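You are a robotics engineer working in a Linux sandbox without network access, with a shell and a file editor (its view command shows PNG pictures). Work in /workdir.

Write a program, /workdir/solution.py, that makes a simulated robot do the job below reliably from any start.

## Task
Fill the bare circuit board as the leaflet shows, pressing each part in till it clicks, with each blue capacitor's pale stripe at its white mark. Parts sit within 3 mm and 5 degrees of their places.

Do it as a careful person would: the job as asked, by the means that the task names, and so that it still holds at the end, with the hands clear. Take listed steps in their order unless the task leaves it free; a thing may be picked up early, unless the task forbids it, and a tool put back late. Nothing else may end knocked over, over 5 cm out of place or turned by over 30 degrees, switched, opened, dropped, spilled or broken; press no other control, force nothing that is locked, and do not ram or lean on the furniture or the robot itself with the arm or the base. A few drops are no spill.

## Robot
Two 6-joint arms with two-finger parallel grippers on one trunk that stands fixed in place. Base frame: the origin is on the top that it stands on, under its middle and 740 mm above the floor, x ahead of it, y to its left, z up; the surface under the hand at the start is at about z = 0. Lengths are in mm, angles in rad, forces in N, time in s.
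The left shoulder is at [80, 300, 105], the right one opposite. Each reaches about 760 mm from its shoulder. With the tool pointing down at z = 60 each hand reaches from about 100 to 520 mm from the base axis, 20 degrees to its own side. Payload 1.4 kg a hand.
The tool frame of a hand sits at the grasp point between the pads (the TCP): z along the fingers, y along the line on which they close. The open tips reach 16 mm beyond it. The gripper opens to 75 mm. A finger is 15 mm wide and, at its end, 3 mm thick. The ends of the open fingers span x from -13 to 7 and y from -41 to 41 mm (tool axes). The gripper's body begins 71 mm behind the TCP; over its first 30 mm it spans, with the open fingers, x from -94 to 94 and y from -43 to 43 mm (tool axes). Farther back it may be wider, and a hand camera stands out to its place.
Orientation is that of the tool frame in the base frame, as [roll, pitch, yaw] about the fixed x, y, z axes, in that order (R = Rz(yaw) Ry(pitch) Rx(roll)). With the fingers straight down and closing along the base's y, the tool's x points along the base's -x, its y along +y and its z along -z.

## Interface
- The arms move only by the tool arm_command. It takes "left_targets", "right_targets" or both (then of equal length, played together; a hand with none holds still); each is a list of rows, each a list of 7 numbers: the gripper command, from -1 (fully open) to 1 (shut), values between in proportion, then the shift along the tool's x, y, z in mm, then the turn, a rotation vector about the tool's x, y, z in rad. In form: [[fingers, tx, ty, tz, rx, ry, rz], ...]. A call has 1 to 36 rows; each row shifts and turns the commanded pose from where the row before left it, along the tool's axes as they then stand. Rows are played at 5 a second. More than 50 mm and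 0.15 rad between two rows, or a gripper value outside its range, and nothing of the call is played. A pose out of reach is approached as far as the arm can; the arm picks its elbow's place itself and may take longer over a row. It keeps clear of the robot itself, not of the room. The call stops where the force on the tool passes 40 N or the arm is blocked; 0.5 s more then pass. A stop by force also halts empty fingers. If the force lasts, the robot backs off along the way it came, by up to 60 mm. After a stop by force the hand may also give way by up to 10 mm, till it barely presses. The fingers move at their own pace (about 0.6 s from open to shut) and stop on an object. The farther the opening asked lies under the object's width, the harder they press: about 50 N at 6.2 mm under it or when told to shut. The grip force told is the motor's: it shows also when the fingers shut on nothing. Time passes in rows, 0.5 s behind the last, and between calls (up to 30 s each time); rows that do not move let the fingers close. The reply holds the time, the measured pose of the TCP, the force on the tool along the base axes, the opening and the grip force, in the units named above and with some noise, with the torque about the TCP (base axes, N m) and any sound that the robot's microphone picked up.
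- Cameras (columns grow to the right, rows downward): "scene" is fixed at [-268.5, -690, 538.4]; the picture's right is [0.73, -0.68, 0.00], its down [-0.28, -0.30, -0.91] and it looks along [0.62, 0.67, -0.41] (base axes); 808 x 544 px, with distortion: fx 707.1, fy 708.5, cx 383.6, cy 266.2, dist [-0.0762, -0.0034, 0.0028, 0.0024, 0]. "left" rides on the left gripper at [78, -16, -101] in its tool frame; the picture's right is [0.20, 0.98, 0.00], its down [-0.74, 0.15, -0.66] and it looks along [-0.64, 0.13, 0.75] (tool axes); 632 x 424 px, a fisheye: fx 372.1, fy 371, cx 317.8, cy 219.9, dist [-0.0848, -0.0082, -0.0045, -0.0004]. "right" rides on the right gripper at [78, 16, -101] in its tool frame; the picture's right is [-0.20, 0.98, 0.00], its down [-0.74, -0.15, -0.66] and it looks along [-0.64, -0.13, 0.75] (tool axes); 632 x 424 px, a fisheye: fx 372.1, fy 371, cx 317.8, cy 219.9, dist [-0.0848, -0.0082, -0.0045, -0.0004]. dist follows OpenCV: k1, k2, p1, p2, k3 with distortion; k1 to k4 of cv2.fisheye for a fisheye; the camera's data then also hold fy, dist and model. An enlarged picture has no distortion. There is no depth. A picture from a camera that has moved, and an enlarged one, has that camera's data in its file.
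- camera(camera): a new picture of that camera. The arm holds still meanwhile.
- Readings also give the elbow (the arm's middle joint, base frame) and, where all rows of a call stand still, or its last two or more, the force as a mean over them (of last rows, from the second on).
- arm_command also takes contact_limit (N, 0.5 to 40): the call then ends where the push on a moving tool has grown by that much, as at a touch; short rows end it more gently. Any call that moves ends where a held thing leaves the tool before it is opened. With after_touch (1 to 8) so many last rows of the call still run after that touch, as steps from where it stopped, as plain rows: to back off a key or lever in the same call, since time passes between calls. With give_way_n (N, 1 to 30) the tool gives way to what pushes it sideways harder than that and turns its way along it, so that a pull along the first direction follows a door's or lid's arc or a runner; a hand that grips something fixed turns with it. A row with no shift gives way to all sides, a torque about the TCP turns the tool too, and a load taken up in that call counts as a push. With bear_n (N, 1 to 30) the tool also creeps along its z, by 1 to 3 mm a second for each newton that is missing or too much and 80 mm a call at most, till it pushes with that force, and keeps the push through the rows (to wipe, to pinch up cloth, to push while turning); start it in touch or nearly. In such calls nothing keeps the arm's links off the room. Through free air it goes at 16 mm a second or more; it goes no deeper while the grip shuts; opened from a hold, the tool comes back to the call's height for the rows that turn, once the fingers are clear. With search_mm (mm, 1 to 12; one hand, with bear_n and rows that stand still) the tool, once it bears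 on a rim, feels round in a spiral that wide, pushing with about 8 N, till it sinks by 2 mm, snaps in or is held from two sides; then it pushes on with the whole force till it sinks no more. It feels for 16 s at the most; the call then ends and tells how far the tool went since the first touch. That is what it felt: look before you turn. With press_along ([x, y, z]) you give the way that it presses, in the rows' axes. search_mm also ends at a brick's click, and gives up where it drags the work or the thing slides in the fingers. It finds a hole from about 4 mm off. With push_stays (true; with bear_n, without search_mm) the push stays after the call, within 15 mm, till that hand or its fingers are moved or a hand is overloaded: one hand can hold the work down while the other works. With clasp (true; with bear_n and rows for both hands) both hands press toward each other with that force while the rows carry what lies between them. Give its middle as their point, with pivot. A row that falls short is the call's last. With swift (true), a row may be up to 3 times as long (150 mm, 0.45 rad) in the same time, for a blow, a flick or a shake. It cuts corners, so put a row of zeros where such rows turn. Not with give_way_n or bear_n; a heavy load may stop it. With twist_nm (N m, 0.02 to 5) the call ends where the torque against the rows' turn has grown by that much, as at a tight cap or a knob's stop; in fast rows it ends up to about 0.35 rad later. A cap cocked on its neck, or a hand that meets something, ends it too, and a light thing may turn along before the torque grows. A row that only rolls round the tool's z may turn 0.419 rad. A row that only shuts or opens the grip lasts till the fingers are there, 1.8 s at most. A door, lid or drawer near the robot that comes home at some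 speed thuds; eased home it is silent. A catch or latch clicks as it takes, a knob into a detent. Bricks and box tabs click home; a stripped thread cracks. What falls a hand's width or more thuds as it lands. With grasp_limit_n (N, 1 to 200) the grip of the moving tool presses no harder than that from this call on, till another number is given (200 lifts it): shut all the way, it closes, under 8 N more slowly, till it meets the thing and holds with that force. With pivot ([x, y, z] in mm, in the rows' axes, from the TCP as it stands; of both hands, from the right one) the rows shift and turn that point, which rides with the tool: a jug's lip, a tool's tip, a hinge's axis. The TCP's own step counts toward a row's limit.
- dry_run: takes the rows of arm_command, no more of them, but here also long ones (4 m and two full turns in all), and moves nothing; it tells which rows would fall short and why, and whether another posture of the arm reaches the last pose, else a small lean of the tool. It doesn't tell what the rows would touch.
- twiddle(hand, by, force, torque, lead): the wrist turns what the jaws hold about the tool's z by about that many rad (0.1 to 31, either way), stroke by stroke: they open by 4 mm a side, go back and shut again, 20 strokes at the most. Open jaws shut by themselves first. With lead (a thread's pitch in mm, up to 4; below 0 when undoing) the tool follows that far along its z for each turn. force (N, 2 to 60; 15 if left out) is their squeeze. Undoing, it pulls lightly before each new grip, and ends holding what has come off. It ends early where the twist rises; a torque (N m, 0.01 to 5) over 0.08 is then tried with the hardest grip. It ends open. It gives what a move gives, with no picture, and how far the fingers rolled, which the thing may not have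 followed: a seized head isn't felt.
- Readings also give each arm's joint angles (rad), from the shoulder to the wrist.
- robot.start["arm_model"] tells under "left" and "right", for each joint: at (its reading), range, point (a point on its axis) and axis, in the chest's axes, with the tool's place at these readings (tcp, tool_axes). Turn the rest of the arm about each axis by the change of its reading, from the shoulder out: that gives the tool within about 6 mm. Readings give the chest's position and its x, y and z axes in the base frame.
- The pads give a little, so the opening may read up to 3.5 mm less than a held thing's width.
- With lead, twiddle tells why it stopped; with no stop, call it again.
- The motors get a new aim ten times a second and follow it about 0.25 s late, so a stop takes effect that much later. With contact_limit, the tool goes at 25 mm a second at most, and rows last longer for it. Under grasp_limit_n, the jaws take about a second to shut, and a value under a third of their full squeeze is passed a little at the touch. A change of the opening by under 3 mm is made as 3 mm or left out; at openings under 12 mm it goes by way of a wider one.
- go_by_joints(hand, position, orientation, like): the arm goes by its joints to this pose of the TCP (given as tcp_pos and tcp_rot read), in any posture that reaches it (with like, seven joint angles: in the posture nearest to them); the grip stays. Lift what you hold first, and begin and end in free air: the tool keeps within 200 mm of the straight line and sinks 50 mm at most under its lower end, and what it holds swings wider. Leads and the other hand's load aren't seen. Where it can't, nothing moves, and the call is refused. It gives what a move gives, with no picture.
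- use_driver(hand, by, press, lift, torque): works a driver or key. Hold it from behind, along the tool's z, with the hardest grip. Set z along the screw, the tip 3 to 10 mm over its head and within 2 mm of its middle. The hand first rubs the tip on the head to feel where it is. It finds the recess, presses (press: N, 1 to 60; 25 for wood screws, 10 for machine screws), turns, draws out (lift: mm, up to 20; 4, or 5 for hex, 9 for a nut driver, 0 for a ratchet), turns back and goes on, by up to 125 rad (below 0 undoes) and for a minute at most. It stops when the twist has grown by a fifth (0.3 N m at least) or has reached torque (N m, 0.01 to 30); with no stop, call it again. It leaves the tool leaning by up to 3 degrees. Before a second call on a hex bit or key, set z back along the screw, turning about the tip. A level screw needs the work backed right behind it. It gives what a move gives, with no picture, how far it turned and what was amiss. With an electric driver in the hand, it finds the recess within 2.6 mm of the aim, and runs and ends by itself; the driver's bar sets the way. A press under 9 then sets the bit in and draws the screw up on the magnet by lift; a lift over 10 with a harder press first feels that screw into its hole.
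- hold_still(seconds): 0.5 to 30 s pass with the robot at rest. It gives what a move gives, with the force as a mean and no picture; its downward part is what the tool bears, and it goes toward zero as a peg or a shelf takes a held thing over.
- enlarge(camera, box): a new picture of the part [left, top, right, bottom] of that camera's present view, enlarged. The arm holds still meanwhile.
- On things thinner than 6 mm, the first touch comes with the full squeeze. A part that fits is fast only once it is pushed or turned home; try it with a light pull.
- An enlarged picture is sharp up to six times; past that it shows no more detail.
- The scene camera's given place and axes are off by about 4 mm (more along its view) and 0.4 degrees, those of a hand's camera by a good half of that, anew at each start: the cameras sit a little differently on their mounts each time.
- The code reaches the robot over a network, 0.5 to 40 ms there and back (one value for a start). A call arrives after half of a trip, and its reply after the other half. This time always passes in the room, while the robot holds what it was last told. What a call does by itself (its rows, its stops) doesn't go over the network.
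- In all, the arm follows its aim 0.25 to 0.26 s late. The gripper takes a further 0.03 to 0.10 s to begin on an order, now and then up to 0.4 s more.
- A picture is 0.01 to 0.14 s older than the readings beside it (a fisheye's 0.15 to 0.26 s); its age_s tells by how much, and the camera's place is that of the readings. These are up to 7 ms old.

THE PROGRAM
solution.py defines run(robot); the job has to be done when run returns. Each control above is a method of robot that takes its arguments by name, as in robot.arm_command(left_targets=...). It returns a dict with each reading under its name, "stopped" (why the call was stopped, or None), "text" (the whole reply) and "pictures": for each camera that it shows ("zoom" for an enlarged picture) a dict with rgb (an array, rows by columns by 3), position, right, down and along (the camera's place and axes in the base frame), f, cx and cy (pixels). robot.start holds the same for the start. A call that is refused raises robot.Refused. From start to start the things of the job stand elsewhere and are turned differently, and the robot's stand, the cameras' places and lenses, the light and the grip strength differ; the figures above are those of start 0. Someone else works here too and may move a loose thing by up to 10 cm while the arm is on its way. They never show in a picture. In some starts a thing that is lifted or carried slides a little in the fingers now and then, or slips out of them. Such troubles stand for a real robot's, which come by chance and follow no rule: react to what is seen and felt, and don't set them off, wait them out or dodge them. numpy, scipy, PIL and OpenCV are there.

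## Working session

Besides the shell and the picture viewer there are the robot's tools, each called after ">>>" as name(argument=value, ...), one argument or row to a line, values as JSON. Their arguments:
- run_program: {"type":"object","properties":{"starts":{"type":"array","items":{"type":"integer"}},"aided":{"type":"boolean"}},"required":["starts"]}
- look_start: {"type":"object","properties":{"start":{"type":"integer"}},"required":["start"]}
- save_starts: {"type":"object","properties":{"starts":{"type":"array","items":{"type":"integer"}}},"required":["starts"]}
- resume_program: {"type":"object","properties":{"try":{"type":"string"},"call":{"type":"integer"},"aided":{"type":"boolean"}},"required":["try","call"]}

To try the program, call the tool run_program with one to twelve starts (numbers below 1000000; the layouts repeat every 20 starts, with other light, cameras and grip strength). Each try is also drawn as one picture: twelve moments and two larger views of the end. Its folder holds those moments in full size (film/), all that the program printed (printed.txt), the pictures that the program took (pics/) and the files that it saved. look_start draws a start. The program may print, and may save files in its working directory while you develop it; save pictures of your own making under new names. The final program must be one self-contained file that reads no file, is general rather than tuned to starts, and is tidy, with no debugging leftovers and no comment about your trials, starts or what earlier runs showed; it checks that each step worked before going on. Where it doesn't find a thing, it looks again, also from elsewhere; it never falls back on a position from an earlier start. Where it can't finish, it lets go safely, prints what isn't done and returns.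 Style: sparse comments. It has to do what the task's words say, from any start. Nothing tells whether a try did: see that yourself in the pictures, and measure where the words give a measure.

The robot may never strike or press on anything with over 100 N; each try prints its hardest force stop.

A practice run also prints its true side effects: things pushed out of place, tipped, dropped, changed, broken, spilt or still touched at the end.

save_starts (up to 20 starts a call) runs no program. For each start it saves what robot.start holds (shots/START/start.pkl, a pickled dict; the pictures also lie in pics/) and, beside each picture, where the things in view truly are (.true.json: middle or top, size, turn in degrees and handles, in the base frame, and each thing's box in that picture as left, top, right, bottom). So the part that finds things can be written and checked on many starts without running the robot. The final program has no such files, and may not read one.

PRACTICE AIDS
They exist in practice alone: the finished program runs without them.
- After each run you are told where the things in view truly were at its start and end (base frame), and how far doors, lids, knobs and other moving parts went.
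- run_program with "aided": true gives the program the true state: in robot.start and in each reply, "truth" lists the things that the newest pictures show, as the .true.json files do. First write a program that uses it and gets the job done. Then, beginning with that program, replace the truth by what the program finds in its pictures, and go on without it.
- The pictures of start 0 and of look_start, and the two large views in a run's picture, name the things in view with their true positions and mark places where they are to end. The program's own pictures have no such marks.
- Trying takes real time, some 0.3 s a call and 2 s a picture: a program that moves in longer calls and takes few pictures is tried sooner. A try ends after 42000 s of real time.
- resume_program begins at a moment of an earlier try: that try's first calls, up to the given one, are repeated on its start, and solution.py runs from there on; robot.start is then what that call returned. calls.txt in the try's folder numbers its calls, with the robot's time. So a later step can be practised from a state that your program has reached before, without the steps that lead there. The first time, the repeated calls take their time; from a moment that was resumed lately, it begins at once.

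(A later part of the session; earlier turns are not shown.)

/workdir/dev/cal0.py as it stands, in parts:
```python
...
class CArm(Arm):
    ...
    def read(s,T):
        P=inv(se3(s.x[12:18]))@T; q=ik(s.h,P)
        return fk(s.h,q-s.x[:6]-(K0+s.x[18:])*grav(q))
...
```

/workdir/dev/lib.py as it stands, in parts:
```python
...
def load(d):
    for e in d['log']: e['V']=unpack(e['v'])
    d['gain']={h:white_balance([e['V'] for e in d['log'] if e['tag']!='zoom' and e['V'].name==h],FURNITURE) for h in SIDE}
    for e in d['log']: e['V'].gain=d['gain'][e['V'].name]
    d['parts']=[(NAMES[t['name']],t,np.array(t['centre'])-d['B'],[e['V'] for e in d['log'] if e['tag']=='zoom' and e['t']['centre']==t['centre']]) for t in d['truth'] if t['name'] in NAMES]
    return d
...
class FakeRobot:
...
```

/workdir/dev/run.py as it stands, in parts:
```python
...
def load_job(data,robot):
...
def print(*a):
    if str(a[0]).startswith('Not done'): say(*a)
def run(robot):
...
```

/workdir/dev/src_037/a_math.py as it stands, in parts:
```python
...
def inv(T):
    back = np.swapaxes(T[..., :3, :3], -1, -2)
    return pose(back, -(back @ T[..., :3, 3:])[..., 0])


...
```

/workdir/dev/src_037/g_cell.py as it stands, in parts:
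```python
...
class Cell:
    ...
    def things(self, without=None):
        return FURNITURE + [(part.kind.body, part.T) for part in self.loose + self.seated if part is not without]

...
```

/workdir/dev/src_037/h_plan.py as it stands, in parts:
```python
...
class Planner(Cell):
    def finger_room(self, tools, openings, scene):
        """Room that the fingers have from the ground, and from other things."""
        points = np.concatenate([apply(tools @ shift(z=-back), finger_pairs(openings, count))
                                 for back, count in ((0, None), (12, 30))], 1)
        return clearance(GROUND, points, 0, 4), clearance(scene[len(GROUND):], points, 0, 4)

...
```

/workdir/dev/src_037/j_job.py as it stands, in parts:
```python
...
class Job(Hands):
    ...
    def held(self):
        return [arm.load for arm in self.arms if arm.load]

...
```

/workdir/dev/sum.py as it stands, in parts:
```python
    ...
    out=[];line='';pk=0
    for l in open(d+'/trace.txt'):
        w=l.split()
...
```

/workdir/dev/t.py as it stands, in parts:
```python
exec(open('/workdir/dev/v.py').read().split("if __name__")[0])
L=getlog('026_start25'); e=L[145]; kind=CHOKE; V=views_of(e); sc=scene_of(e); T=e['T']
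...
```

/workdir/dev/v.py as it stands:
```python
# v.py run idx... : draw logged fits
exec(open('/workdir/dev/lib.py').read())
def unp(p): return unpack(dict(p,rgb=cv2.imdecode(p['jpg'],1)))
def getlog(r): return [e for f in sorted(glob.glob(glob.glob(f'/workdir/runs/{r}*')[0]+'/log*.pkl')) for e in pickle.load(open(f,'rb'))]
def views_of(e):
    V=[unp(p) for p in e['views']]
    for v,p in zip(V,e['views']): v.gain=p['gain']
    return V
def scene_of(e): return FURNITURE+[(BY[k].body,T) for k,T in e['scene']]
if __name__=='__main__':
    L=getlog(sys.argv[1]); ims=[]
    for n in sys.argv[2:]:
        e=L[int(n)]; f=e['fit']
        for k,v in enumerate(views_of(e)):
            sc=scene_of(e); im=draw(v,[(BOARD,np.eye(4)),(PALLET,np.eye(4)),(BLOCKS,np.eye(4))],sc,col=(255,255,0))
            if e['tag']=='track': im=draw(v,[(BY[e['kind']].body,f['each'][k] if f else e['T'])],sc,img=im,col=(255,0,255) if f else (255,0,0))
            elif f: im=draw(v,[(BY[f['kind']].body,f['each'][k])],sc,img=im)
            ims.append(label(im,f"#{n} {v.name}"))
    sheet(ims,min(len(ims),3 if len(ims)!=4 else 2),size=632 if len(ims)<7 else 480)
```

View /workdir/a.png

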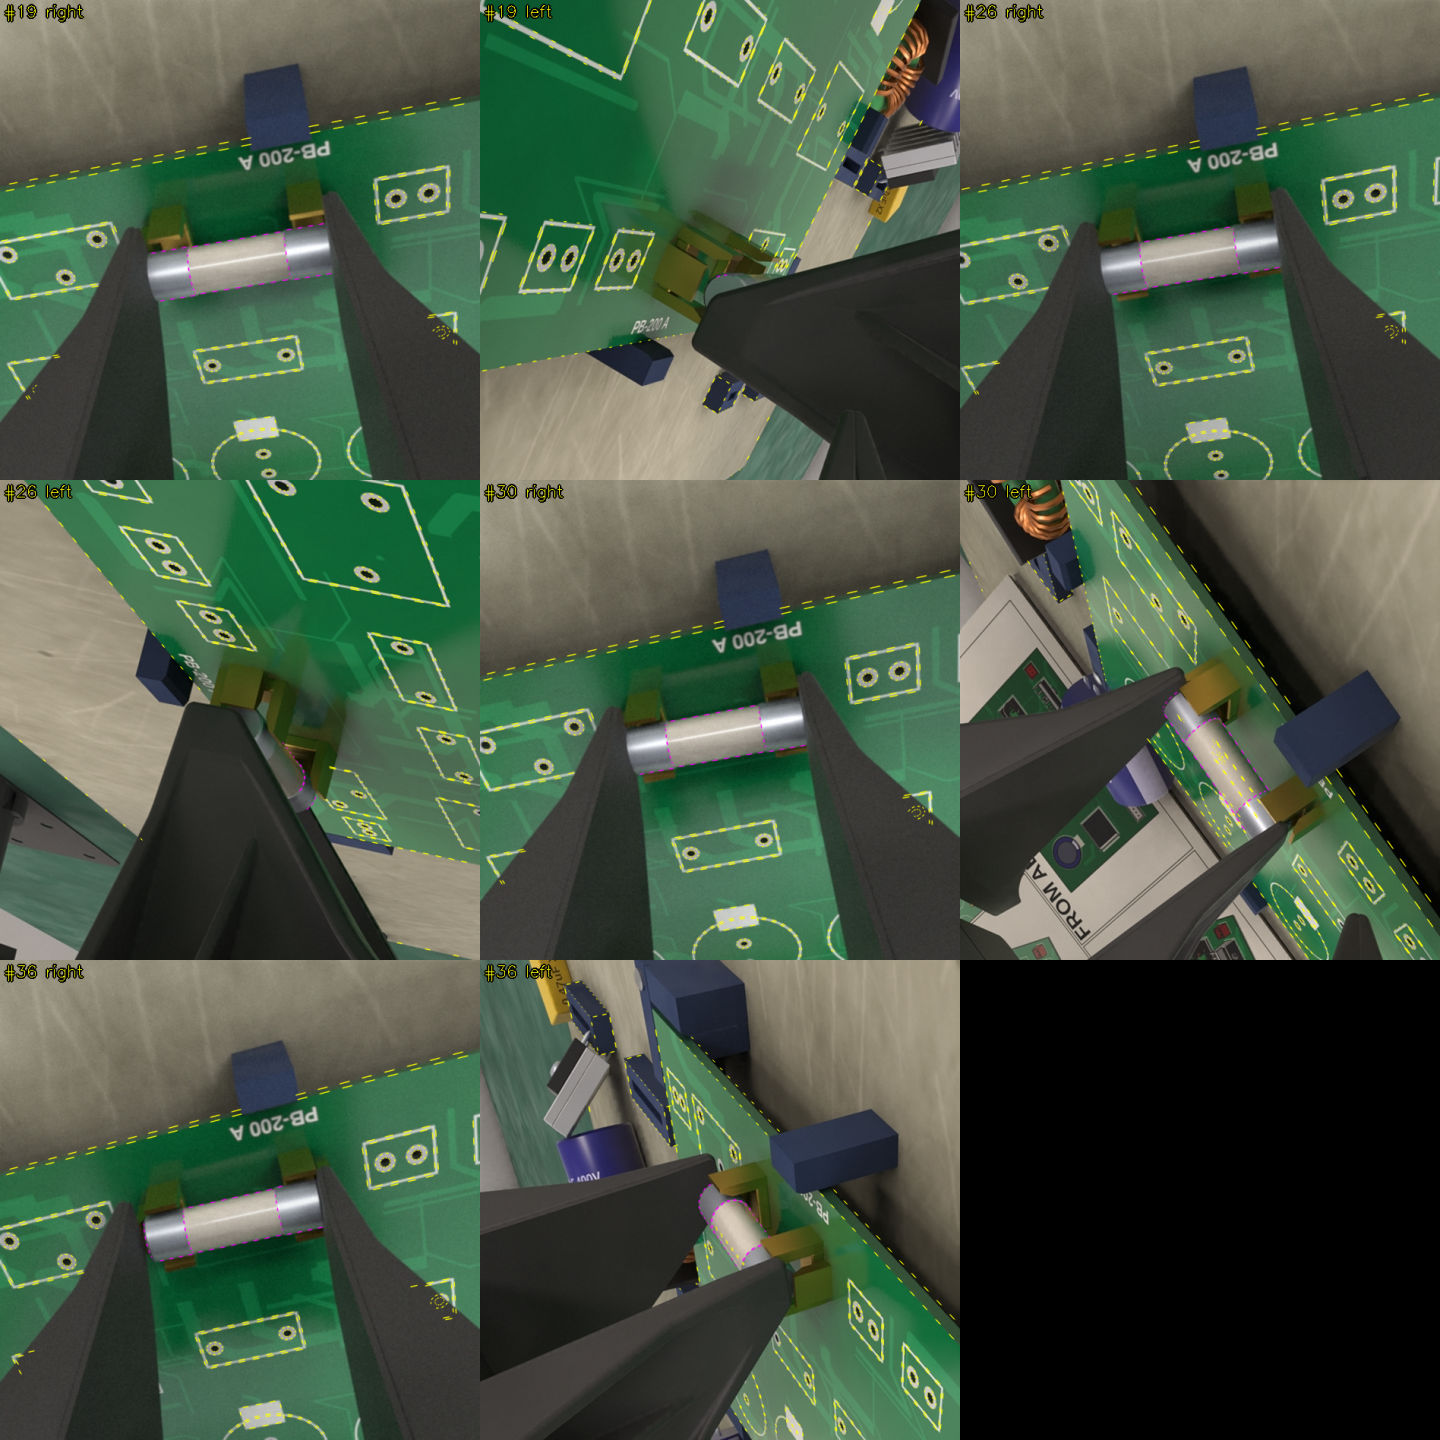

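```bash
cd /workdir; grep -n "def checkpoint" -A12 dev/*.py | head -30; sed -n 1,135p src/b_world.py
```

```text
dev/lib.py:51:def checkpoint(run,call=None):
dev/lib.py-52-    src=open('/workdir/dev/run.py').read(); exec(src[src.index('def shared'):src.index('class Counted')],globals()); import io as _io; globals()['io']=_io
dev/lib.py-53-    CK={k:v for f in sorted(glob.glob(glob.glob(f'/workdir/runs/{run}*')[0]+'/ck*.pkl')) for k,v in pickle.load(open(f,'rb')).items()}
dev/lib.py-54-    return list(CK) if call is None else load_job(CK[call],FakeRobot(0))


# ---------------------------------------------------------------- the kit

PAINTS = ['other', 'mat', 'pallet', 'navy', 'board', 'robot', 'brass',
          'white', 'metal', 'red', 'yellow', 'black', 'coil', 'blue', 'stripe', 'grey', 'print']
PALLET_TOP, BOARD_TOP, PIN = 15., 34., 5.5
STRIPE = np.radians(22.2)


class Kind:
    """A sort of part. Its frame has z up from the board, x across its thickness and y along its width."""

    def __init__(self, name, size, solids, pins=(), marks=(), repaint=None):
        self.name, self.size, self.pins = name, np.array(size, float), np.array(pins, float).reshape(-1, 2)
        legs = [lathe([(.9, 0), (.9, 2 - PIN), (.25, -PIN)], 'metal', shift(x, y), 8, 1.6) for x, y in pins]
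        self.body = Body(solids + legs, marks, repaint=repaint)
        self.bulk = Body(solids)
        self.middle = np.array([0, 0, size[Z] / 2])
        self.points = np.concatenate([self.bulk.skin[0][::4], self.bulk.edges[::2, :3], np.c_[self.pins, -PIN + 0 * self.pins[:, 0]]])
        self.paints = sorted(set(self.body.skin[3]) - {'other', 'grey', 'print'})


def block(name, size, paint, pins, marks=(), panel=(0, 0), panel_paint='print', bevel=.15):
    def repaint(points, paints):
        paints[(points[:, Z] > size[Z] - .5) & (np.abs(points[:, :2]) < panel).all(1)] = panel_paint

    return Kind(name, size, [box(size[X] - 2 * bevel, size[Y] - 2 * bevel, (bevel, size[Z] - bevel), paint)], pins, marks, repaint)


def header(name, width, paint, pitch):
    return block(name, (10, width, 13), paint, [(0, -pitch / 2), (0, pitch / 2)], outline(rectangle(7.6, width - 2.4, 13)),
                 (3.9, width / 2 - 1.1), 'other', 0)


def paint_capacitor(points, paints):
    x, y, z = points.T
    around = np.degrees(np.arctan2(y, x))
    paints[(np.abs(around) > 180 - np.degrees(STRIPE)) & (z > .3)] = 'stripe'
    paints[(np.abs(around + 72) < 45) & (np.abs(z - 30) < 6)] = 'print'
    paints[(np.hypot(x, y) < 11.5) & (z > 49)] = 'grey'


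def stripe_edges():
    marks = []
    for side in (1, -1):
        out = np.array([-np.cos(STRIPE), side * np.sin(STRIPE), 0])
        for ends, normal in (([(16.02, 48.5), (16.02, .5)], out), ([(11.6, 50), (14.8, 50)], UP)):
            marks.append((*[r * out + z * UP for r, z in ends[::side]], normal, 6))
    return marks


def ring_piece(start, end, depth, half_width, outlined):
    """A stretch of the choke's ring, between two angles from its top."""
    section = circle(1, sides=12)[:, (0, 2, 1)] * (half_width, 0, depth) + 11.15 * UP
    corners = apply(shift(z=19.4) @ turn(X, np.radians(np.linspace(start, end, 6))), section)
    return Solid(corners.reshape(-1, 3), 'coil', outlined)


FUSE = Kind('fuse', (10.3, 38, 10),
            [lathe([(r, a), (r, b)], paint, shift(z=5) @ turn(X, np.pi / 2), 20)
             for r, a, b, paint in ((5.15, -18.9, -10, 'metal'), (5, -10, 10, 'white'), (5.15, 10, 18.9, 'metal'))])
RED = header('red header', 12, 'red', 5)
WHITE = header('white header', 20, 'white', 12)
FILM = block('film capacitor', (11, 26, 20), 'yellow', [(0, -10), (0, 10)], panel=(2, 10.5))
RELAY = block('relay', (27, 32, 20), 'black', [(8, 11), (-8, 11), (0, -11)],
              outline(rectangle(24, 1.8, 20, y=14.15), bright=.9), (8, 13), bevel=.3)
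RESISTOR = block('resistor', (10, 14, 25), 'white', [(0, -3.5), (0, 3.5)], panel=(3.8, 4.2))
RECTIFIER = Kind('rectifier', (15, 30, 32),
                 [box((-7.2, -2.3), 29.8, (0, 21), 'black'), box((-2.3, 1.3), 30, (0, 32), 'metal')]
                 + [box((1.3, 7.5), (y - .75, y + .75), (0, 32), 'metal', .4) for y in np.linspace(-14.25, 14.25, 6)],
                 [(4.5, 0), (-4.5, 11), (-4.5, -11)])
CHOKE = Kind('choke', (22, 34, 35),
             [box(21.7, 33.7, (.1, 3.9), 'black'), ring_piece(32, 140, 5.8, 7, .25), ring_piece(-140, -32, 5.8, 7, .25),
              ring_piece(-32, 32, 4.4, 4.4, .4), ring_piece(140, 220, 4.4, 4.4, 0)], [(0, -13), (0, 13)])
CAPACITOR = Kind('capacitor', (32, 32, 50), [lathe([(16, .1), (16, 48.7), (15.6, 49.6), (14.7, 50)], 'blue')], [(-5, 0), (5, 0)],
                 stripe_edges() + outline(circle(11.4, 50)), paint_capacitor)

CAPACITOR_ROW = (63, 21, -21, -63)
LEAFLET = [(FUSE, -46, -12), (RED, -46, -84), (WHITE, -46, 78), (FILM, -4, 22), (FILM, -4, -18), (RELAY, -4, 68),
           (RESISTOR, -46, 50), (RESISTOR, -46, 26), (RECTIFIER, -44.5, -56), (CHOKE, -4, -64),
           *[(CAPACITOR, 41, y) for y in CAPACITOR_ROW]]
KINDS = list(dict.fromkeys(kind for kind, _, _ in LEAFLET))
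NESTS = ([(85, y, 31.5, 21.5) for y in (160, 230, -160, -230)] + [(-10, y, 13.5, 33.5) for y in (235, -235)]
         + [(-10, 160, 25.5, 33.5), (-10, -160, 13.5, 39.5), (-110, 255, 13.5, 20.5), (-110, 205, 13.5, 20.5),
            (-110, 150, 13.5, 25.5), (-110, -150, 13.5, 18.5), (-110, -215, 21.5, 33.5)])


def silkscreen():
    """Loops of the board's print from the outermost inwards, each with its light band's half width (below 0: outside it)."""
    loops = []
    for kind, x, y in LEAFLET[1:]:
        for grow, bright in ((1, .35), (.3, -.35)):
            loops.append((circle(16 + grow, BOARD_TOP, x, y) if kind is CAPACITOR else
                          rectangle(*kind.size[:2] + 2 * grow, BOARD_TOP, x, y), bright))
        for px, py in kind.pins:
            loops += [(circle(r, BOARD_TOP, x + px, y + py, 10), bright) for r, bright in ((2.3, .55), (1.2, -.55))]
    return loops + [(rectangle(9, 12, BOARD_TOP, 24, y), 4.5) for y in CAPACITOR_ROW]


def fixture():
    solids = []
    for i, j in grid((1, -1), (1, -1)):
        solids += [box((65.5 * i, 73.5 * i), (73 * j, 103.5 * j), (PALLET_TOP, 37), 'navy'),
                   box((43 * i, 65.5 * i), (95.5 * j, 103.5 * j), (PALLET_TOP, 37), 'navy')]
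    for i in (1, -1):
        solids += [box((66 * i, 72 * i), 12, (PALLET_TOP, 39), 'navy'), box(12, (96.5 * i, 102.5 * i), (PALLET_TOP, 39), 'navy')]
    return solids


BOARD = Body([box(130, 190, (BOARD_TOP - 3, BOARD_TOP), 'board')],
             [mark for loop, bright in silkscreen() for mark in outline(loop, UP, bright)], 4)
UNDER_BOARD = Body([box(130, 190, (0, BOARD_TOP), 'other', 0)])
FIXTURE = Body(fixture(), step=4)
CLIPS = Body([box((-52.5, -39.5), (y - 4.5, y + 4.5), (BOARD_TOP, 45), 'brass', 0) for y in (-27.5, 3.5)])
PALLET = Body([box((-190, 370), 600, (0, PALLET_TOP), 'pallet')], step=4)
BLOCKS = Body([box((x - a / 2, x + a / 2), (y - b / 2, y + b / 2), (PALLET_TOP + .7, 23), 'navy') for x, y, a, b in NESTS]
              + [box((-117.5, -102.5), (y - 4, y + 4), (PALLET_TOP, 28), 'navy', 0) for y in (-257, -287)], step=4)
TENT = Body([Solid([(x, y, z) for x, z in ((164.5, 15), (261, 280), (360, 15)) for y in (-210, 210)], 'other', 0)])
MAT = Body([box(2400, 2400, (-20, 0), 'mat', 0)])
FURNITURE = [(body, np.eye(4)) for body in (PALLET, MAT, BOARD, FIXTURE, CLIPS, BLOCKS, TENT)]
GROUND = FURNITURE[:2]
LANDMARKS = [(body, np.eye(4)) for body in (BOARD, FIXTURE, PALLET, BLOCKS)]


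# ---------------------------------------------------------------- the robot's build

SIDE = {'left': 1, 'right': -1}
LOW = np.array([-2.58, -1.535, .035, -1.535, -1.535, -2.059])
HIGH = np.array([2.58, 2.059, 3.054, 1.535, 1.535, 2.059])
WRIST_TO_TCP = np.array([44, 0, 166.3])
FLIP = turn(Y, np.pi)
TIP = 16.
FINGER_SECTIONS = [(TIP, -7.5, 3), (-14, -32, 6.5), (-36, -50, 13.5), (-56, -99, 22), (-71, -99, 22)]
```

```bash
cd /workdir && cat > dev/closed.py <<'E'
__name__='x'; exec(open('/workdir/dev/v.py').read())
import re
src=open('/workdir/dev/run.py').read(); exec(src[src.index('def shared'):src.index('class Counted')],globals()); import io
for s in (133,135,138,116,117,119):
    d=glob.glob(f'/workdir/runs/037_start{s}')[0]
    CK={k:v for f in sorted(glob.glob(d+'/ck*.pkl')) for k,v in pickle.load(open(f,'rb')).items()}
    calls=[int(l.split()[0]) for l in open(d+'/trace.txt') if l.split()[1:2]==['insert']]
    out=[]
    for c in calls:
        job=load_job(CK[c],FakeRobot(0)); part=job.held[0]
        nxt=min(k for k in CK if k>c); j2=load_job(CK[nxt],FakeRobot(0))
        if len(j2.seated)==len(job.seated): continue
        T=j2.seated[-1].T; tools=(T@inv(part.grip))[None]; sc=job.things(part)
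        r=[job.finger_room(tools,part.hold.width+w,sc) for w in (5,0)]
        out.append(f"{c} {part.kind.name[:5]} g{r[0][0][0]:.1f} o{r[0][1][0]:.1f} c{r[1][1][0]:.1f}")
    print(s,' | '.join(out))
E
python dev/closed.py
```

```text
133 182 fuse g4.0 o0.9 c-1.6 | 328 red h g4.0 o3.7 c3.7 | 382 white g4.0 o3.0 c3.0 | 426 film  g4.0 o4.0 c4.0 | 476 film  g4.0 o4.0 c4.0 | 528 relay g4.0 o2.6 c2.7 | 628 resis g4.0 o4.0 c4.0 | 683 resis g4.0 o4.0 c4.0 | 730 recti g4.0 o1.0 c3.1 | 779 choke g4.0 o4.0 c4.0 | 832 capac g4.0 o4.0 c4.0 | 941 capac g4.0 o4.0 c4.0 | 1039 capac g4.0 o4.0 c4.0 | 1135 capac g4.0 o3.8 c3.8
135 189 fuse g4.0 o1.5 c1.5 | 255 red h g4.0 o3.5 c3.6 | 299 white g4.0 o4.0 c4.0 | 348 film  g4.0 o4.0 c4.0 | 396 film  g4.0 o4.0 c4.0 | 444 relay g4.0 o4.0 c4.0 | 507 resis g4.0 o4.0 c4.0 | 648 resis g4.0 o3.7 c3.8 | 714 recti g4.0 o4.0 c4.0 | 768 choke g4.0 o4.0 c4.0 | 806 capac g4.0 o4.0 c4.0 | 976 capac g4.0 o4.0 c4.0 | 1062 capac g4.0 o4.0 c4.0 | 1110 capac g4.0 o4.0 c4.0
138 195 fuse g4.0 o1.4 c1.5 | 235 red h g4.0 o3.5 c3.5 | 282 white g4.0 o4.0 c4.0 | 329 film  g4.0 o4.0 c4.0 | 456 film  g4.0 o4.0 c4.0 | 487 relay g4.0 o2.3 c2.4 | 541 resis g4.0 o4.0 c4.0 | 613 resis g4.0 o4.0 c4.0 | 676 recti g4.0 o4.0 c4.0 | 737 choke g4.0 o4.0 c4.0 | 797 capac g4.0 o4.0 c4.0 | 852 capac g4.0 o3.0 c4.0 | 946 capac g4.0 o4.0 c3.3 | 1057 capac g4.0 o4.0 c4.0
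116 210 fuse g4.0 o0.8 c0.7 | 257 red h g4.0 o3.1 c3.2 | 312 white g4.0 o3.9 c3.9 | 353 film  g4.0 o4.0 c4.0 | 549 film  g4.0 o2.9 c2.9 | 582 relay g4.0 o2.7 c2.8 | 656 resis g4.0 o4.0 c4.0 | 718 resis g4.0 o4.0 c4.0 | 924 recti g4.0 o4.0 c4.0 | 982 choke g4.0 o4.0 c4.0 | 1034 capac g4.0 o4.0 c4.0 | 1146 capac g4.0 o4.0 c4.0 | 1207 capac g4.0 o4.0 c4.0 | 1257 capac g4.0 o4.0 c4.0
117 184 fuse g4.0 o2.0 c2.0 | 261 red h g4.0 o4.0 c4.0 | 313 white g4.0 o4.0 c4.0 | 361 film  g4.0 o4.0 c4.0 | 395 film  g4.0 o1.4 c1.4 | 445 relay g4.0 o4.0 c4.0 | 497 resis g4.0 o4.0 c4.0 | 572 resis g4.0 o4.0 c4.0 | 619 recti g4.0 o4.0 c4.0 | 663 choke g4.0 o4.0 c4.0 | 728 capac g4.0 o4.0 c4.0 | 776 capac g4.0 o4.0 c4.0 | 825 capac g4.0 o4.0 c4.0 | 877 capac g4.0 o1.4 c3.6
119 193 fuse g4.0 o0.9 c0.9 | 237 red h g4.0 o3.7 c3.7 | 280 white g4.0 o3.2 c3.2 | 473 film  g4.0 o4.0 c4.0 | 539 film  g4.0 o4.0 c4.0 | 578 relay g4.0 o3.1 c3.1 | 624 resis g4.0 o4.0 c4.0 | 681 resis g4.0 o3.4 c3.4 | 749 recti g4.0 o4.0 c4.0 | 822 choke g4.0 o4.0 c4.0 | 867 capac g4.0 o4.0 c4.0 | 968 capac g4.0 o4.0 c4.0 | 1032 capac g4.0 o4.0 c4.0 | 1095 capac g4.0 o3.7 c3.6
```

```bash
cd /workdir && cat src/e_arm.py; cat dev/mk.sh
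```

```text
# ---------------------------------------------------------------- the arms

OPEN = 75.
STRETCHED = .8
SAG = np.array([0, .8, -.7, 5.5, 6, 0]) * 1e-3
BACKLASH = np.array([2.3, .25, .25, .25, .5, .5]) * 1e-3
STICTION = np.array([3.5, 5, 7, 7, 4, 4]) * 1e-3
# The errors of an arm: its joints' offsets, its camera's mount, the controller's own correction, its sag, and its foot's place.
ERROR_SPREAD = np.r_[[.04] * 6, [2.5] * 3, [.005] * 3, 2, 3, 4, .01, .02, .015, [5e-4] * 3, 2e-3, 3e-3, 1e-3, 150, 150]
UNMODELLED = np.diag(np.repeat([.35, .0013], 3) ** 2)
ROOM = Body([lathe([(60, 0), (60, 75)], 'other', sides=10), box(60, 60, (0, 700), 'other'),
             box((780, 900), 2000, (0, 900), 'other'), box((0, 900), (580, 900), (0, 220), 'other')])


class Setback(Exception):
    """A step did not work out; the job looks again and goes on from what it then finds."""


class Balked(Setback):
    """The robot would not go on, to keep clear of itself."""


def weight_torques(q):
    upper = q[..., 1]
    fore = upper + q[..., 2] - np.pi / 2
    hand = fore + q[..., 3] - np.pi / 2
    wrist = -(.87 + .88 * np.cos(q[..., 4])) * np.sin(hand)
    elbow = wrist + 5.4 * np.cos(fore) + 1.6 * np.sin(fore)
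    return np.stack([0 * upper, elbow + 9.1 * np.sin(upper), elbow, wrist, -.6 * np.sin(q[..., 4]) * np.cos(hand), 0 * upper], -1)


def between(A, B, step=20., swing=.1):
    """Poses along the straight line from A to B, without A."""
    spin = log6(inv(A) @ B)[3:]
    count = int(max(1, np.ceil(norm(B[:3, 3] - A[:3, 3]) / step), np.ceil(norm(spin) / swing)))
    share = np.arange(1, count + 1)[:, None] / count
    poses = A @ exp6(share * np.r_[0, 0, 0, spin])
    poses[:, :3, 3] = A[:3, 3] + share * (B[:3, 3] - A[:3, 3])
    return poses


def densify(path, step=40., swing=.135):
    """Joint positions along a path, without its start, close enough together to be rows."""
    if slack(np.array(path)).min() < -.15:
        raise Setback('an arm cannot go that way')
    out = []
    for a, b in zip(path, path[1:]):
        poses = forward(np.linspace(a, b, 13))
        count = np.ceil(12 * max(norm(np.diff(poses[:, :3, 3], axis=0)).max() / step,
                                 angle_between(poses[1:], poses[:-1]).max() / swing, 1e-3))
        out += list(np.linspace(a, b, int(count) + 1)[1:])
    return np.array(out)


def told_pose(picture):
    return pose(Rotation.from_matrix(np.array([picture[k] for k in ('right', 'down', 'along')]).T).as_matrix(), picture['position'])


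def finger_pairs(opening, count=None):
    """Points on both fingers in the tool's frame, for each opening."""
    points = FINGER_POINTS[:count] + np.multiply.outer(opening, [[0, .5, 0]])
    return np.concatenate([points, points * (1, -1, 1)], -2)


class Arm:
    """One arm: its readings, its calibration against the board, its moves and its camera."""

    def __init__(self, robot, name):
        self.robot, self.name, self.side, self.other = robot, name, SIDE[name], None
        self.foot = pose(position=np.array(robot.start['chest position']) + (60, 300 * self.side, 0))
        self.base = shift(-380) @ self.foot
        self.errors, self.doubt, self.sightings = 0 * ERROR_SPREAD, np.diag(ERROR_SPREAD ** 2), []
        self.motors = self.q = None
        self.note(robot.start)
        self.aim, self.command, self.adrift, self.trail = self.q, forward(self.q), False, []
        self.opening, self.load, self.clicks = OPEN, None, 0
        self.home = np.array([.12 * self.side, -.05, 1.45, 1., 0, 0])
        picture = robot.start['pictures'][name]
        self.mount = inv(self.foot @ forward(self.q)) @ told_pose(picture)
        self.palm, self.palm_balls = palm(self.mount)
        self.wide, self.gain = View(picture), np.ones(3)

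    def note(self, reply):
        j = self.joints = reply[self.name + '_joint angles']
        q = np.array([-self.side * j[0], j[1], j[3], j[4], self.side * (j[5] - np.pi / 2), self.side * j[6]])
        miss = reply[self.name + '_tcp_pos'] - (self.foot @ forward(q))[:3, 3]
        self.turn_motors(q + np.linalg.pinv(jacobian(q)[:3]) @ miss)
        self.width, self.force = reply[self.name + '_width'], np.array(reply[self.name + '_contact_force'])

    def turn_motors(self, motors):
        """The links trail the motors by their backlash."""
        self.motors, self.q = motors, motors if self.q is None else np.clip(self.q, motors - BACKLASH, motors + BACKLASH)

    @property
    def parked(self):
        return np.abs(self.aim - self.home).max() < .02

    # -- where things truly are

    def true_joints(self, q, errors):
        """The controller makes up for the offsets by one motion of the tool, as far as a small change of the joints gives it."""
        change = joint_rates(q, errors[..., 12:18] + (errors[..., 2:3] + errors[..., 3:4]) * (232, 0, 0, 0, 0, 0))
        q = q + change / np.maximum(np.abs(change).max(-1, keepdims=True) / .15, 1)
        torques = weight_torques(q)
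        return q + errors[..., :6] + (SAG + errors[..., 18:24]) * torques + 1.3e-3 * np.tanh(10 * torques) * (0, 0, 0, 1, 1, 0)

    @property
    def stand(self):
        return shift(*self.errors[24:]) @ self.base

    def tool_at(self, q):
        return self.stand @ forward(self.true_joints(q, self.errors))

    @property
    def tool(self):
        return self.tool_at(self.q)

    def lens(self, errors=None):
        errors = self.errors if errors is None else errors
        return pose(position=errors[..., 6:9]) @ self.mount @ exp6(errors[..., 6:12] * [0, 0, 0, 1, 1, 1])

    def joints_for(self, T):
        true = backward(inv(self.stand) @ T)
        q = true - self.errors[:6]
        for _ in range(5):
            q = q + true - self.true_joints(q, self.errors)
        return q

    def camera_slopes(self, q):
        """The camera's poses at these joint readings, and how each calibration error moves them."""
        errors = self.errors + 1e-5 * np.eye(len(self.errors) + 1, len(self.errors), -1)
        cameras = shift(*errors[:, 24:].T) @ self.base @ forward(self.true_joints(q[:, None], errors)) @ self.lens(errors)
        return cameras[:, 0], np.swapaxes(twist_at(cameras[:, :1, :3, 3], cameras[:, 1:] @ inv(cameras[:, :1])), 1, 2) / 1e-5

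    def learn(self, view, information):
        """Fit the joint offsets, the stand and the camera's mount to all the camera poses seen so far."""
        self.sightings.append((view.q, view.T, information @ np.linalg.inv(np.eye(6) + UNMODELLED @ information)))
        q, seen, weights = map(np.array, zip(*self.sightings))
        trust = np.ones(len(q))
        for step in range(4):
            cameras, slopes = self.camera_slopes(q)
            miss = twist_at(cameras[:, :3, 3], seen @ inv(cameras))
            if step > 1:
                trust = 1 / (1 + np.einsum('ni,nij,nj->n', miss, weights, miss) / 25)
            weighted = np.swapaxes(slopes, 1, 2) @ weights * trust[:, None, None]
            self.doubt = np.linalg.inv((weighted @ slopes).sum(0) + np.diag(ERROR_SPREAD ** -2))
            self.errors = self.errors + self.doubt @ ((weighted @ miss[..., None]).sum(0)[:, 0] - self.errors / ERROR_SPREAD ** 2)

    # -- what the arm takes up

    def hand_bodies(self, T, opening):
        return [(FINGERS[s], T @ shift(y=s * opening / 2)) for s in (1, -1)] + [(self.palm, T)]

    def bodies(self, q=None, opening=None):
        *links, tool = (self.stand @ T for T in link_frames(self.true_joints(self.q if q is None else q, self.errors)))
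        links[0] = links[0] @ shift(-20)
        return list(zip(LINKS, links)) + self.hand_bodies(tool, self.width if opening is None else opening)

    def carried(self):
        return [(self.load.kind.body, self.tool @ self.load.grip)] if self.load else []

    def hand_balls(self, opening):
        return np.concatenate([finger_pairs(opening), self.palm_balls[:, :3]]), np.r_[np.zeros(2 * len(FINGER_POINTS)), self.palm_balls[:, 3]]

    def body_gap(self, q, scene, most=15.):
        """Room that the links have in the scene, and that the hand has from its own arm."""
        frames = link_frames(self.true_joints(q, self.errors))
        balls = np.concatenate([apply(self.stand @ T, points) for T, points in zip(frames, LINK_BALLS)], -2)
        gap = clearance(scene, balls, 52, most)
        points, radii = self.hand_balls(40)
        for body, T in zip(LINKS[:2], (frames[0] @ shift(-20), frames[1])):
            gap = np.minimum(gap, clearance([(body, np.eye(4))], apply(inv(T) @ frames[-1], points[::3]), radii[::3] + 10, most))
        return gap

    def told_balls(self, q):
        """Middles and radii of balls round the links and the hand, where the readings have them."""
        *links, tool = (self.foot @ T for T in link_frames(q))
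        hand = np.r_[[(0, 0, 12, 8), (-25, 0, -30, 18)], self.palm_balls[[0, 4, 12, 25, 29, 30, 31, -1]]]
        middles = np.concatenate([apply(T, points) for T, points in zip(links + [tool], LINK_BALLS + [hand[:, :3]])], -2)
        return middles, np.r_[np.full(middles.shape[-2] - len(hand), 52), hand[:, 3]]

    def berth(self, q, others):
        """Room beyond what the controller keeps between the arms, at worst over the other's postures; it lets only the hands meet."""
        (mine, radii), (theirs, _) = self.told_balls(q), self.other.told_balls(np.array(others))
        reach = np.where(np.maximum.outer(radii, radii) < 52, -np.inf, np.add.outer(radii, radii) + 20)
        return np.min([(norm(mine[..., None, :] - balls) - reach).min((-1, -2)) for balls in theirs], 0)

    def gap(self, q, scene, most=15., as_now=True):
        points, radii = self.hand_balls(max(self.opening, self.width) if as_now else 40)
        if self.load and as_now:
            extra = apply(self.load.grip, self.load.kind.points)
            points, radii = np.concatenate([points, extra]), np.r_[radii, np.zeros(len(extra))]
        gap = np.minimum(clearance(scene, apply(self.tool_at(q), points), radii, most), self.body_gap(q, scene, most))
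        return np.minimum(gap, self.berth(q, [self.other.q, self.other.aim])) if as_now else gap

    # -- moving

    def play(self, qs, **options):
        """Send joint positions as rows."""
        qs = densify([self.aim, *np.clip(qs, LOW + .002, HIGH - .002)], 46, .142)
        for at in range(0, len(qs), 36):
            chunk, rows, command = qs[at:at + 36], [], self.command
            for T in forward(chunk):
                # The controller rounds each row, so the next row makes up for it.
                step = log6(inv(command) @ T)
                rows.append([1 - 2 * self.opening / OPEN, *step[:3].round(1).tolist(), *step[3:].round(4).tolist()])
                command = command @ exp6(rows[-1][1:])
            reply = self.robot.arm_command(**{self.name + '_targets': rows}, **options)
            short = re.search(r'out of reach\D*(\d*)', reply['text'])
            for q in chunk[:-1] if not (reply['stopped'] or short) else []:
                self.turn_motors(np.clip(self.motors, q - 2 * STICTION, q + 2 * STICTION))
            self.note(reply)
            self.other.note(reply)
            passed, self.aim, self.command = [self.aim, *chunk], chunk[-1], command
            self.clicks += any(word in line for line in reply['text'].splitlines() if 'heard' in line for word in ('snap', 'click'))
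            if reply['stopped'] or short:
                row = 0 if reply['stopped'] else min(int(short[1] or 0), len(chunk))
                way = np.linspace(*passed[row - 1:row + 1], 20) if row else [self.motors]
                self.aim = min(way, key=lambda q: norm(q - self.motors))
                self.command, self.adrift = forward(self.aim), True
                raise (Setback(f"the {self.name} arm stopped: {reply['stopped']}") if reply['stopped'] else
                       Balked(f'the {self.name} arm could not reach'))

    def reset_command(self):
        """After a stop the commanded pose is known only roughly; this sets it outright."""
        T = self.foot @ self.command
        try:
            self.note(self.robot.go_by_joints(hand=self.name, position=T[:3, 3].tolist(), like=list(self.joints),
                                              orientation=Rotation.from_matrix(T[:3, :3]).as_euler('xyz').tolist()))
            self.adrift = False
        except self.robot.Refused:
            pass

    def follow(self, path, step=40.):
        qs = list(densify([self.aim, *path], step))
        last = [self.aim, *qs][-2]
        self.play(qs[:-1] + [.35 * last + .65 * qs[-1], .08 * last + .92 * qs[-1], qs[-1], qs[-1]])

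    def glide(self, T, step=8.):
        """Go in a straight line, with the command ahead of each joint by its friction."""
        path = self.joints_for(between(self.tool, T, step))
        if slack(path).min() < -.02:
            raise Setback(f'the {self.name} arm cannot go that way')
        self.follow(path + .8 * STICTION * np.clip((path[-1] - self.q) / .003, -1, 1))

    def away(self, T, move, pivot=np.zeros(3)):
        """Joint positions from a pose along a straight move; where the wrist runs out, the tool leans about the pivot."""
        pivot, path, least = apply(T, pivot), [], 0
        axis = unit(np.cross(pivot - self.stand[:3, 3], UP))
        leaning = about(pivot, np.outer(np.radians(np.arange(0, 45, 2)), np.r_[0, 0, 0, axis])) @ T
        for step in np.linspace(0, move, int(norm(move) / 9) + 2):
            options = self.joints_for(pose(position=step) @ leaning[least:least + 5])
            good = np.flatnonzero(slack(options) > .02)
            if not len(good):
                break
            path.append(options[good[0]])
            least += good[0]
        return path

    def set_opening(self, opening):
        self.opening = float(np.clip(opening, 0, OPEN))
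        self.play([self.aim] * 5)

    def route(self, goal, scene, margin=14.):
        """Joint positions to pass on a free way to the goal, or None."""
        ends = self.gap(np.array([self.q, goal]), scene, margin)

        def free(a, b):
            qs = densify([a, b], 14, .09)
            places = self.tool_at(qs)[:, :3, 3]
            allowed = [gap - 1 + .15 * norm(places - self.tool_at(q)[:3, 3]) for gap, q in zip(ends, (self.q, goal))]
            return (self.gap(qs, scene, margin) >= np.minimum(np.minimum(*allowed), margin - 1)).all()

        def raised(q):
            T = self.tool_at(q)
            options = [q, *self.joints_for(np.array([shift(z=50) @ T, T @ shift(z=-50)])),
                       q - (0, .15, .05, 0, 0, 0), q - (0, .35, .15, 0, 0, 0), q - (0, .6, .1, 0, 0, 0)]
            return [o for o in options if slack(o) > 0 or o is q]

        def length(path):
            return norm(np.diff([self.q, *path], axis=0) * (1, 1, 1, .5, .4, .3)).sum()

        known = {}

        def passable(path):
            for a, b in zip([self.q, *path], path):
                key = a.tobytes() + b.tobytes()
                if key not in known:
                    known[key] = np.array_equal(a, b) or free(a, b)
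                if not known[key]:
                    return False
            return True

        pairs = sorted(([a, b, goal] for a in raised(self.q) for b in raised(goal)), key=length)
        detours = (self.q + goal) / 2 + RANDOM.normal(0, 1, (200, 6)) * (.4, .4, .4, .4, .4, .6) - (0, .3, .1, 0, 0, 0)
        detours = detours[slack(detours) > .05]
        detours = detours[self.gap(detours, scene, margin) >= margin][:12]
        longer = sorted(([a, via, b, goal] for a, b, _ in pairs for via in detours), key=length)
        return next(filter(passable, pairs + [[*self.trail[-2::-1], goal]] + longer), None)

    def travel(self, goal, scene, path=None):
        for berth in (20, 40, 60):
            path = path or self.route(goal, scene) or self.route(goal, scene, 8)
            if path is None:
                break
            try:
                self.trail = [self.q] + [q for q, before in zip(path, [None, *path]) if q is not before and q is not self.q]
                self.follow(self.trail[1:])
                return self.adrift and self.reset_command()
            except Balked:
                path = None
                scene = scene + [(body, pose(position=offset) @ T) for body, T in self.other.bodies()[2:]
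                                 for offset in berth * np.vstack([np.eye(3), -np.eye(3)])]
        raise Setback(f'the {self.name} arm has no free way')

    def settle(self, T, point=np.zeros(3), within=.7):
        """Work against the joints' friction till a point of the tool is where the pose T has it."""
        goal, levers = self.joints_for(T), np.maximum(norm(jacobian(self.q, point)[:3].T), 60)
        for leeway in (1, 1, 1.2, 1.5, 1.8, 2.2, 2.6, 3):
            if norm(apply(self.tool, point) - apply(T, point)) < within * leeway and angle_between(self.tool, T) < .015 * leeway:
                break
            miss, ahead = goal - self.q, self.aim - self.q
            push = np.sign(miss) * np.maximum(np.sign(miss) * ahead, .6 * STICTION) + .8 * miss
            self.play([self.q + np.where(np.abs(miss) * levers > .5 * within * leeway, np.clip(push, -.025, .025), .7 * ahead)] * 2)
        return norm(apply(self.tool, point) - apply(T, point))

    # -- looking

    def outlooks(self, targets, distance, elevation, count=4000):
        """Joint positions that show a target above the fingers, with the direction that each looks from."""
        around, up = RANDOM.uniform(0, 2 * np.pi, count), np.radians(RANDOM.uniform(*elevation, count))
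        targets = np.atleast_2d(targets)[RANDOM.integers(len(np.atleast_2d(targets)), size=count)]
        cameras = (pose(position=targets) @ turn(Z, around) @ turn(Y, np.pi / 2 + up) @ shift(z=-RANDOM.uniform(*distance, count))
                   @ turn(Z, RANDOM.uniform(-np.pi, np.pi, count)) @ turn(Y, RANDOM.uniform(-.25, .25, count))
                   @ turn(X, -RANDOM.uniform(.28, .38, count)))
        q = self.joints_for(cameras @ inv(self.lens()))
        keep = (slack(q) > .08) & (q[:, 1] > -1) & (q[:, 2] > STRETCHED)
        return q[keep], cameras[keep]

    def look(self, point=None, radius=None):
        """A wide picture, or an enlarged one of a ball."""
        if point is None:
            picture = self.robot.camera(camera=self.name)['pictures'][self.name]
        else:
            local = apply(inv(self.tool @ self.lens()), point)
            centre, half = self.wide.project_local(local), np.clip(self.wide.focus[0] * radius / norm(local), 40, 200)
            centre = np.clip(centre, half / 2, self.wide.size - half / 2)
            bounds = np.r_[np.maximum(centre - half, 0), np.minimum(centre + half, self.wide.size - 1)]
            picture = self.robot.enlarge(camera=self.name, box=[int(v) for v in bounds])['pictures']['zoom']
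        self.turn_motors(backward(inv(self.foot) @ told_pose(picture) @ inv(self.mount)))
        view = View(picture, self.tool @ self.lens(), self.hand_bodies(inv(self.lens()), self.width)[:2] + [(RAILS, inv(self.lens()))],
                    self.bodies()[:2] + self.other.bodies())
        slopes = self.camera_slopes(self.q[None])[1][0]
        view.sureness = np.linalg.inv(slopes @ self.doubt @ slopes.T + 2 * UNMODELLED)
        view.name, view.gain, view.q = self.name, self.gain, self.q
        return view
#!/bin/bash
# mk.sh LIMIT [try call]
cd /workdir
if [ -n "$2" ]; then R="('$2',$3)"; else R=None; fi
printf "\nLIMIT=$1; RESUME=$R\n" > dev/_cfg.py
./build.sh dev/run.py dev/_cfg.py $EXTRA
```

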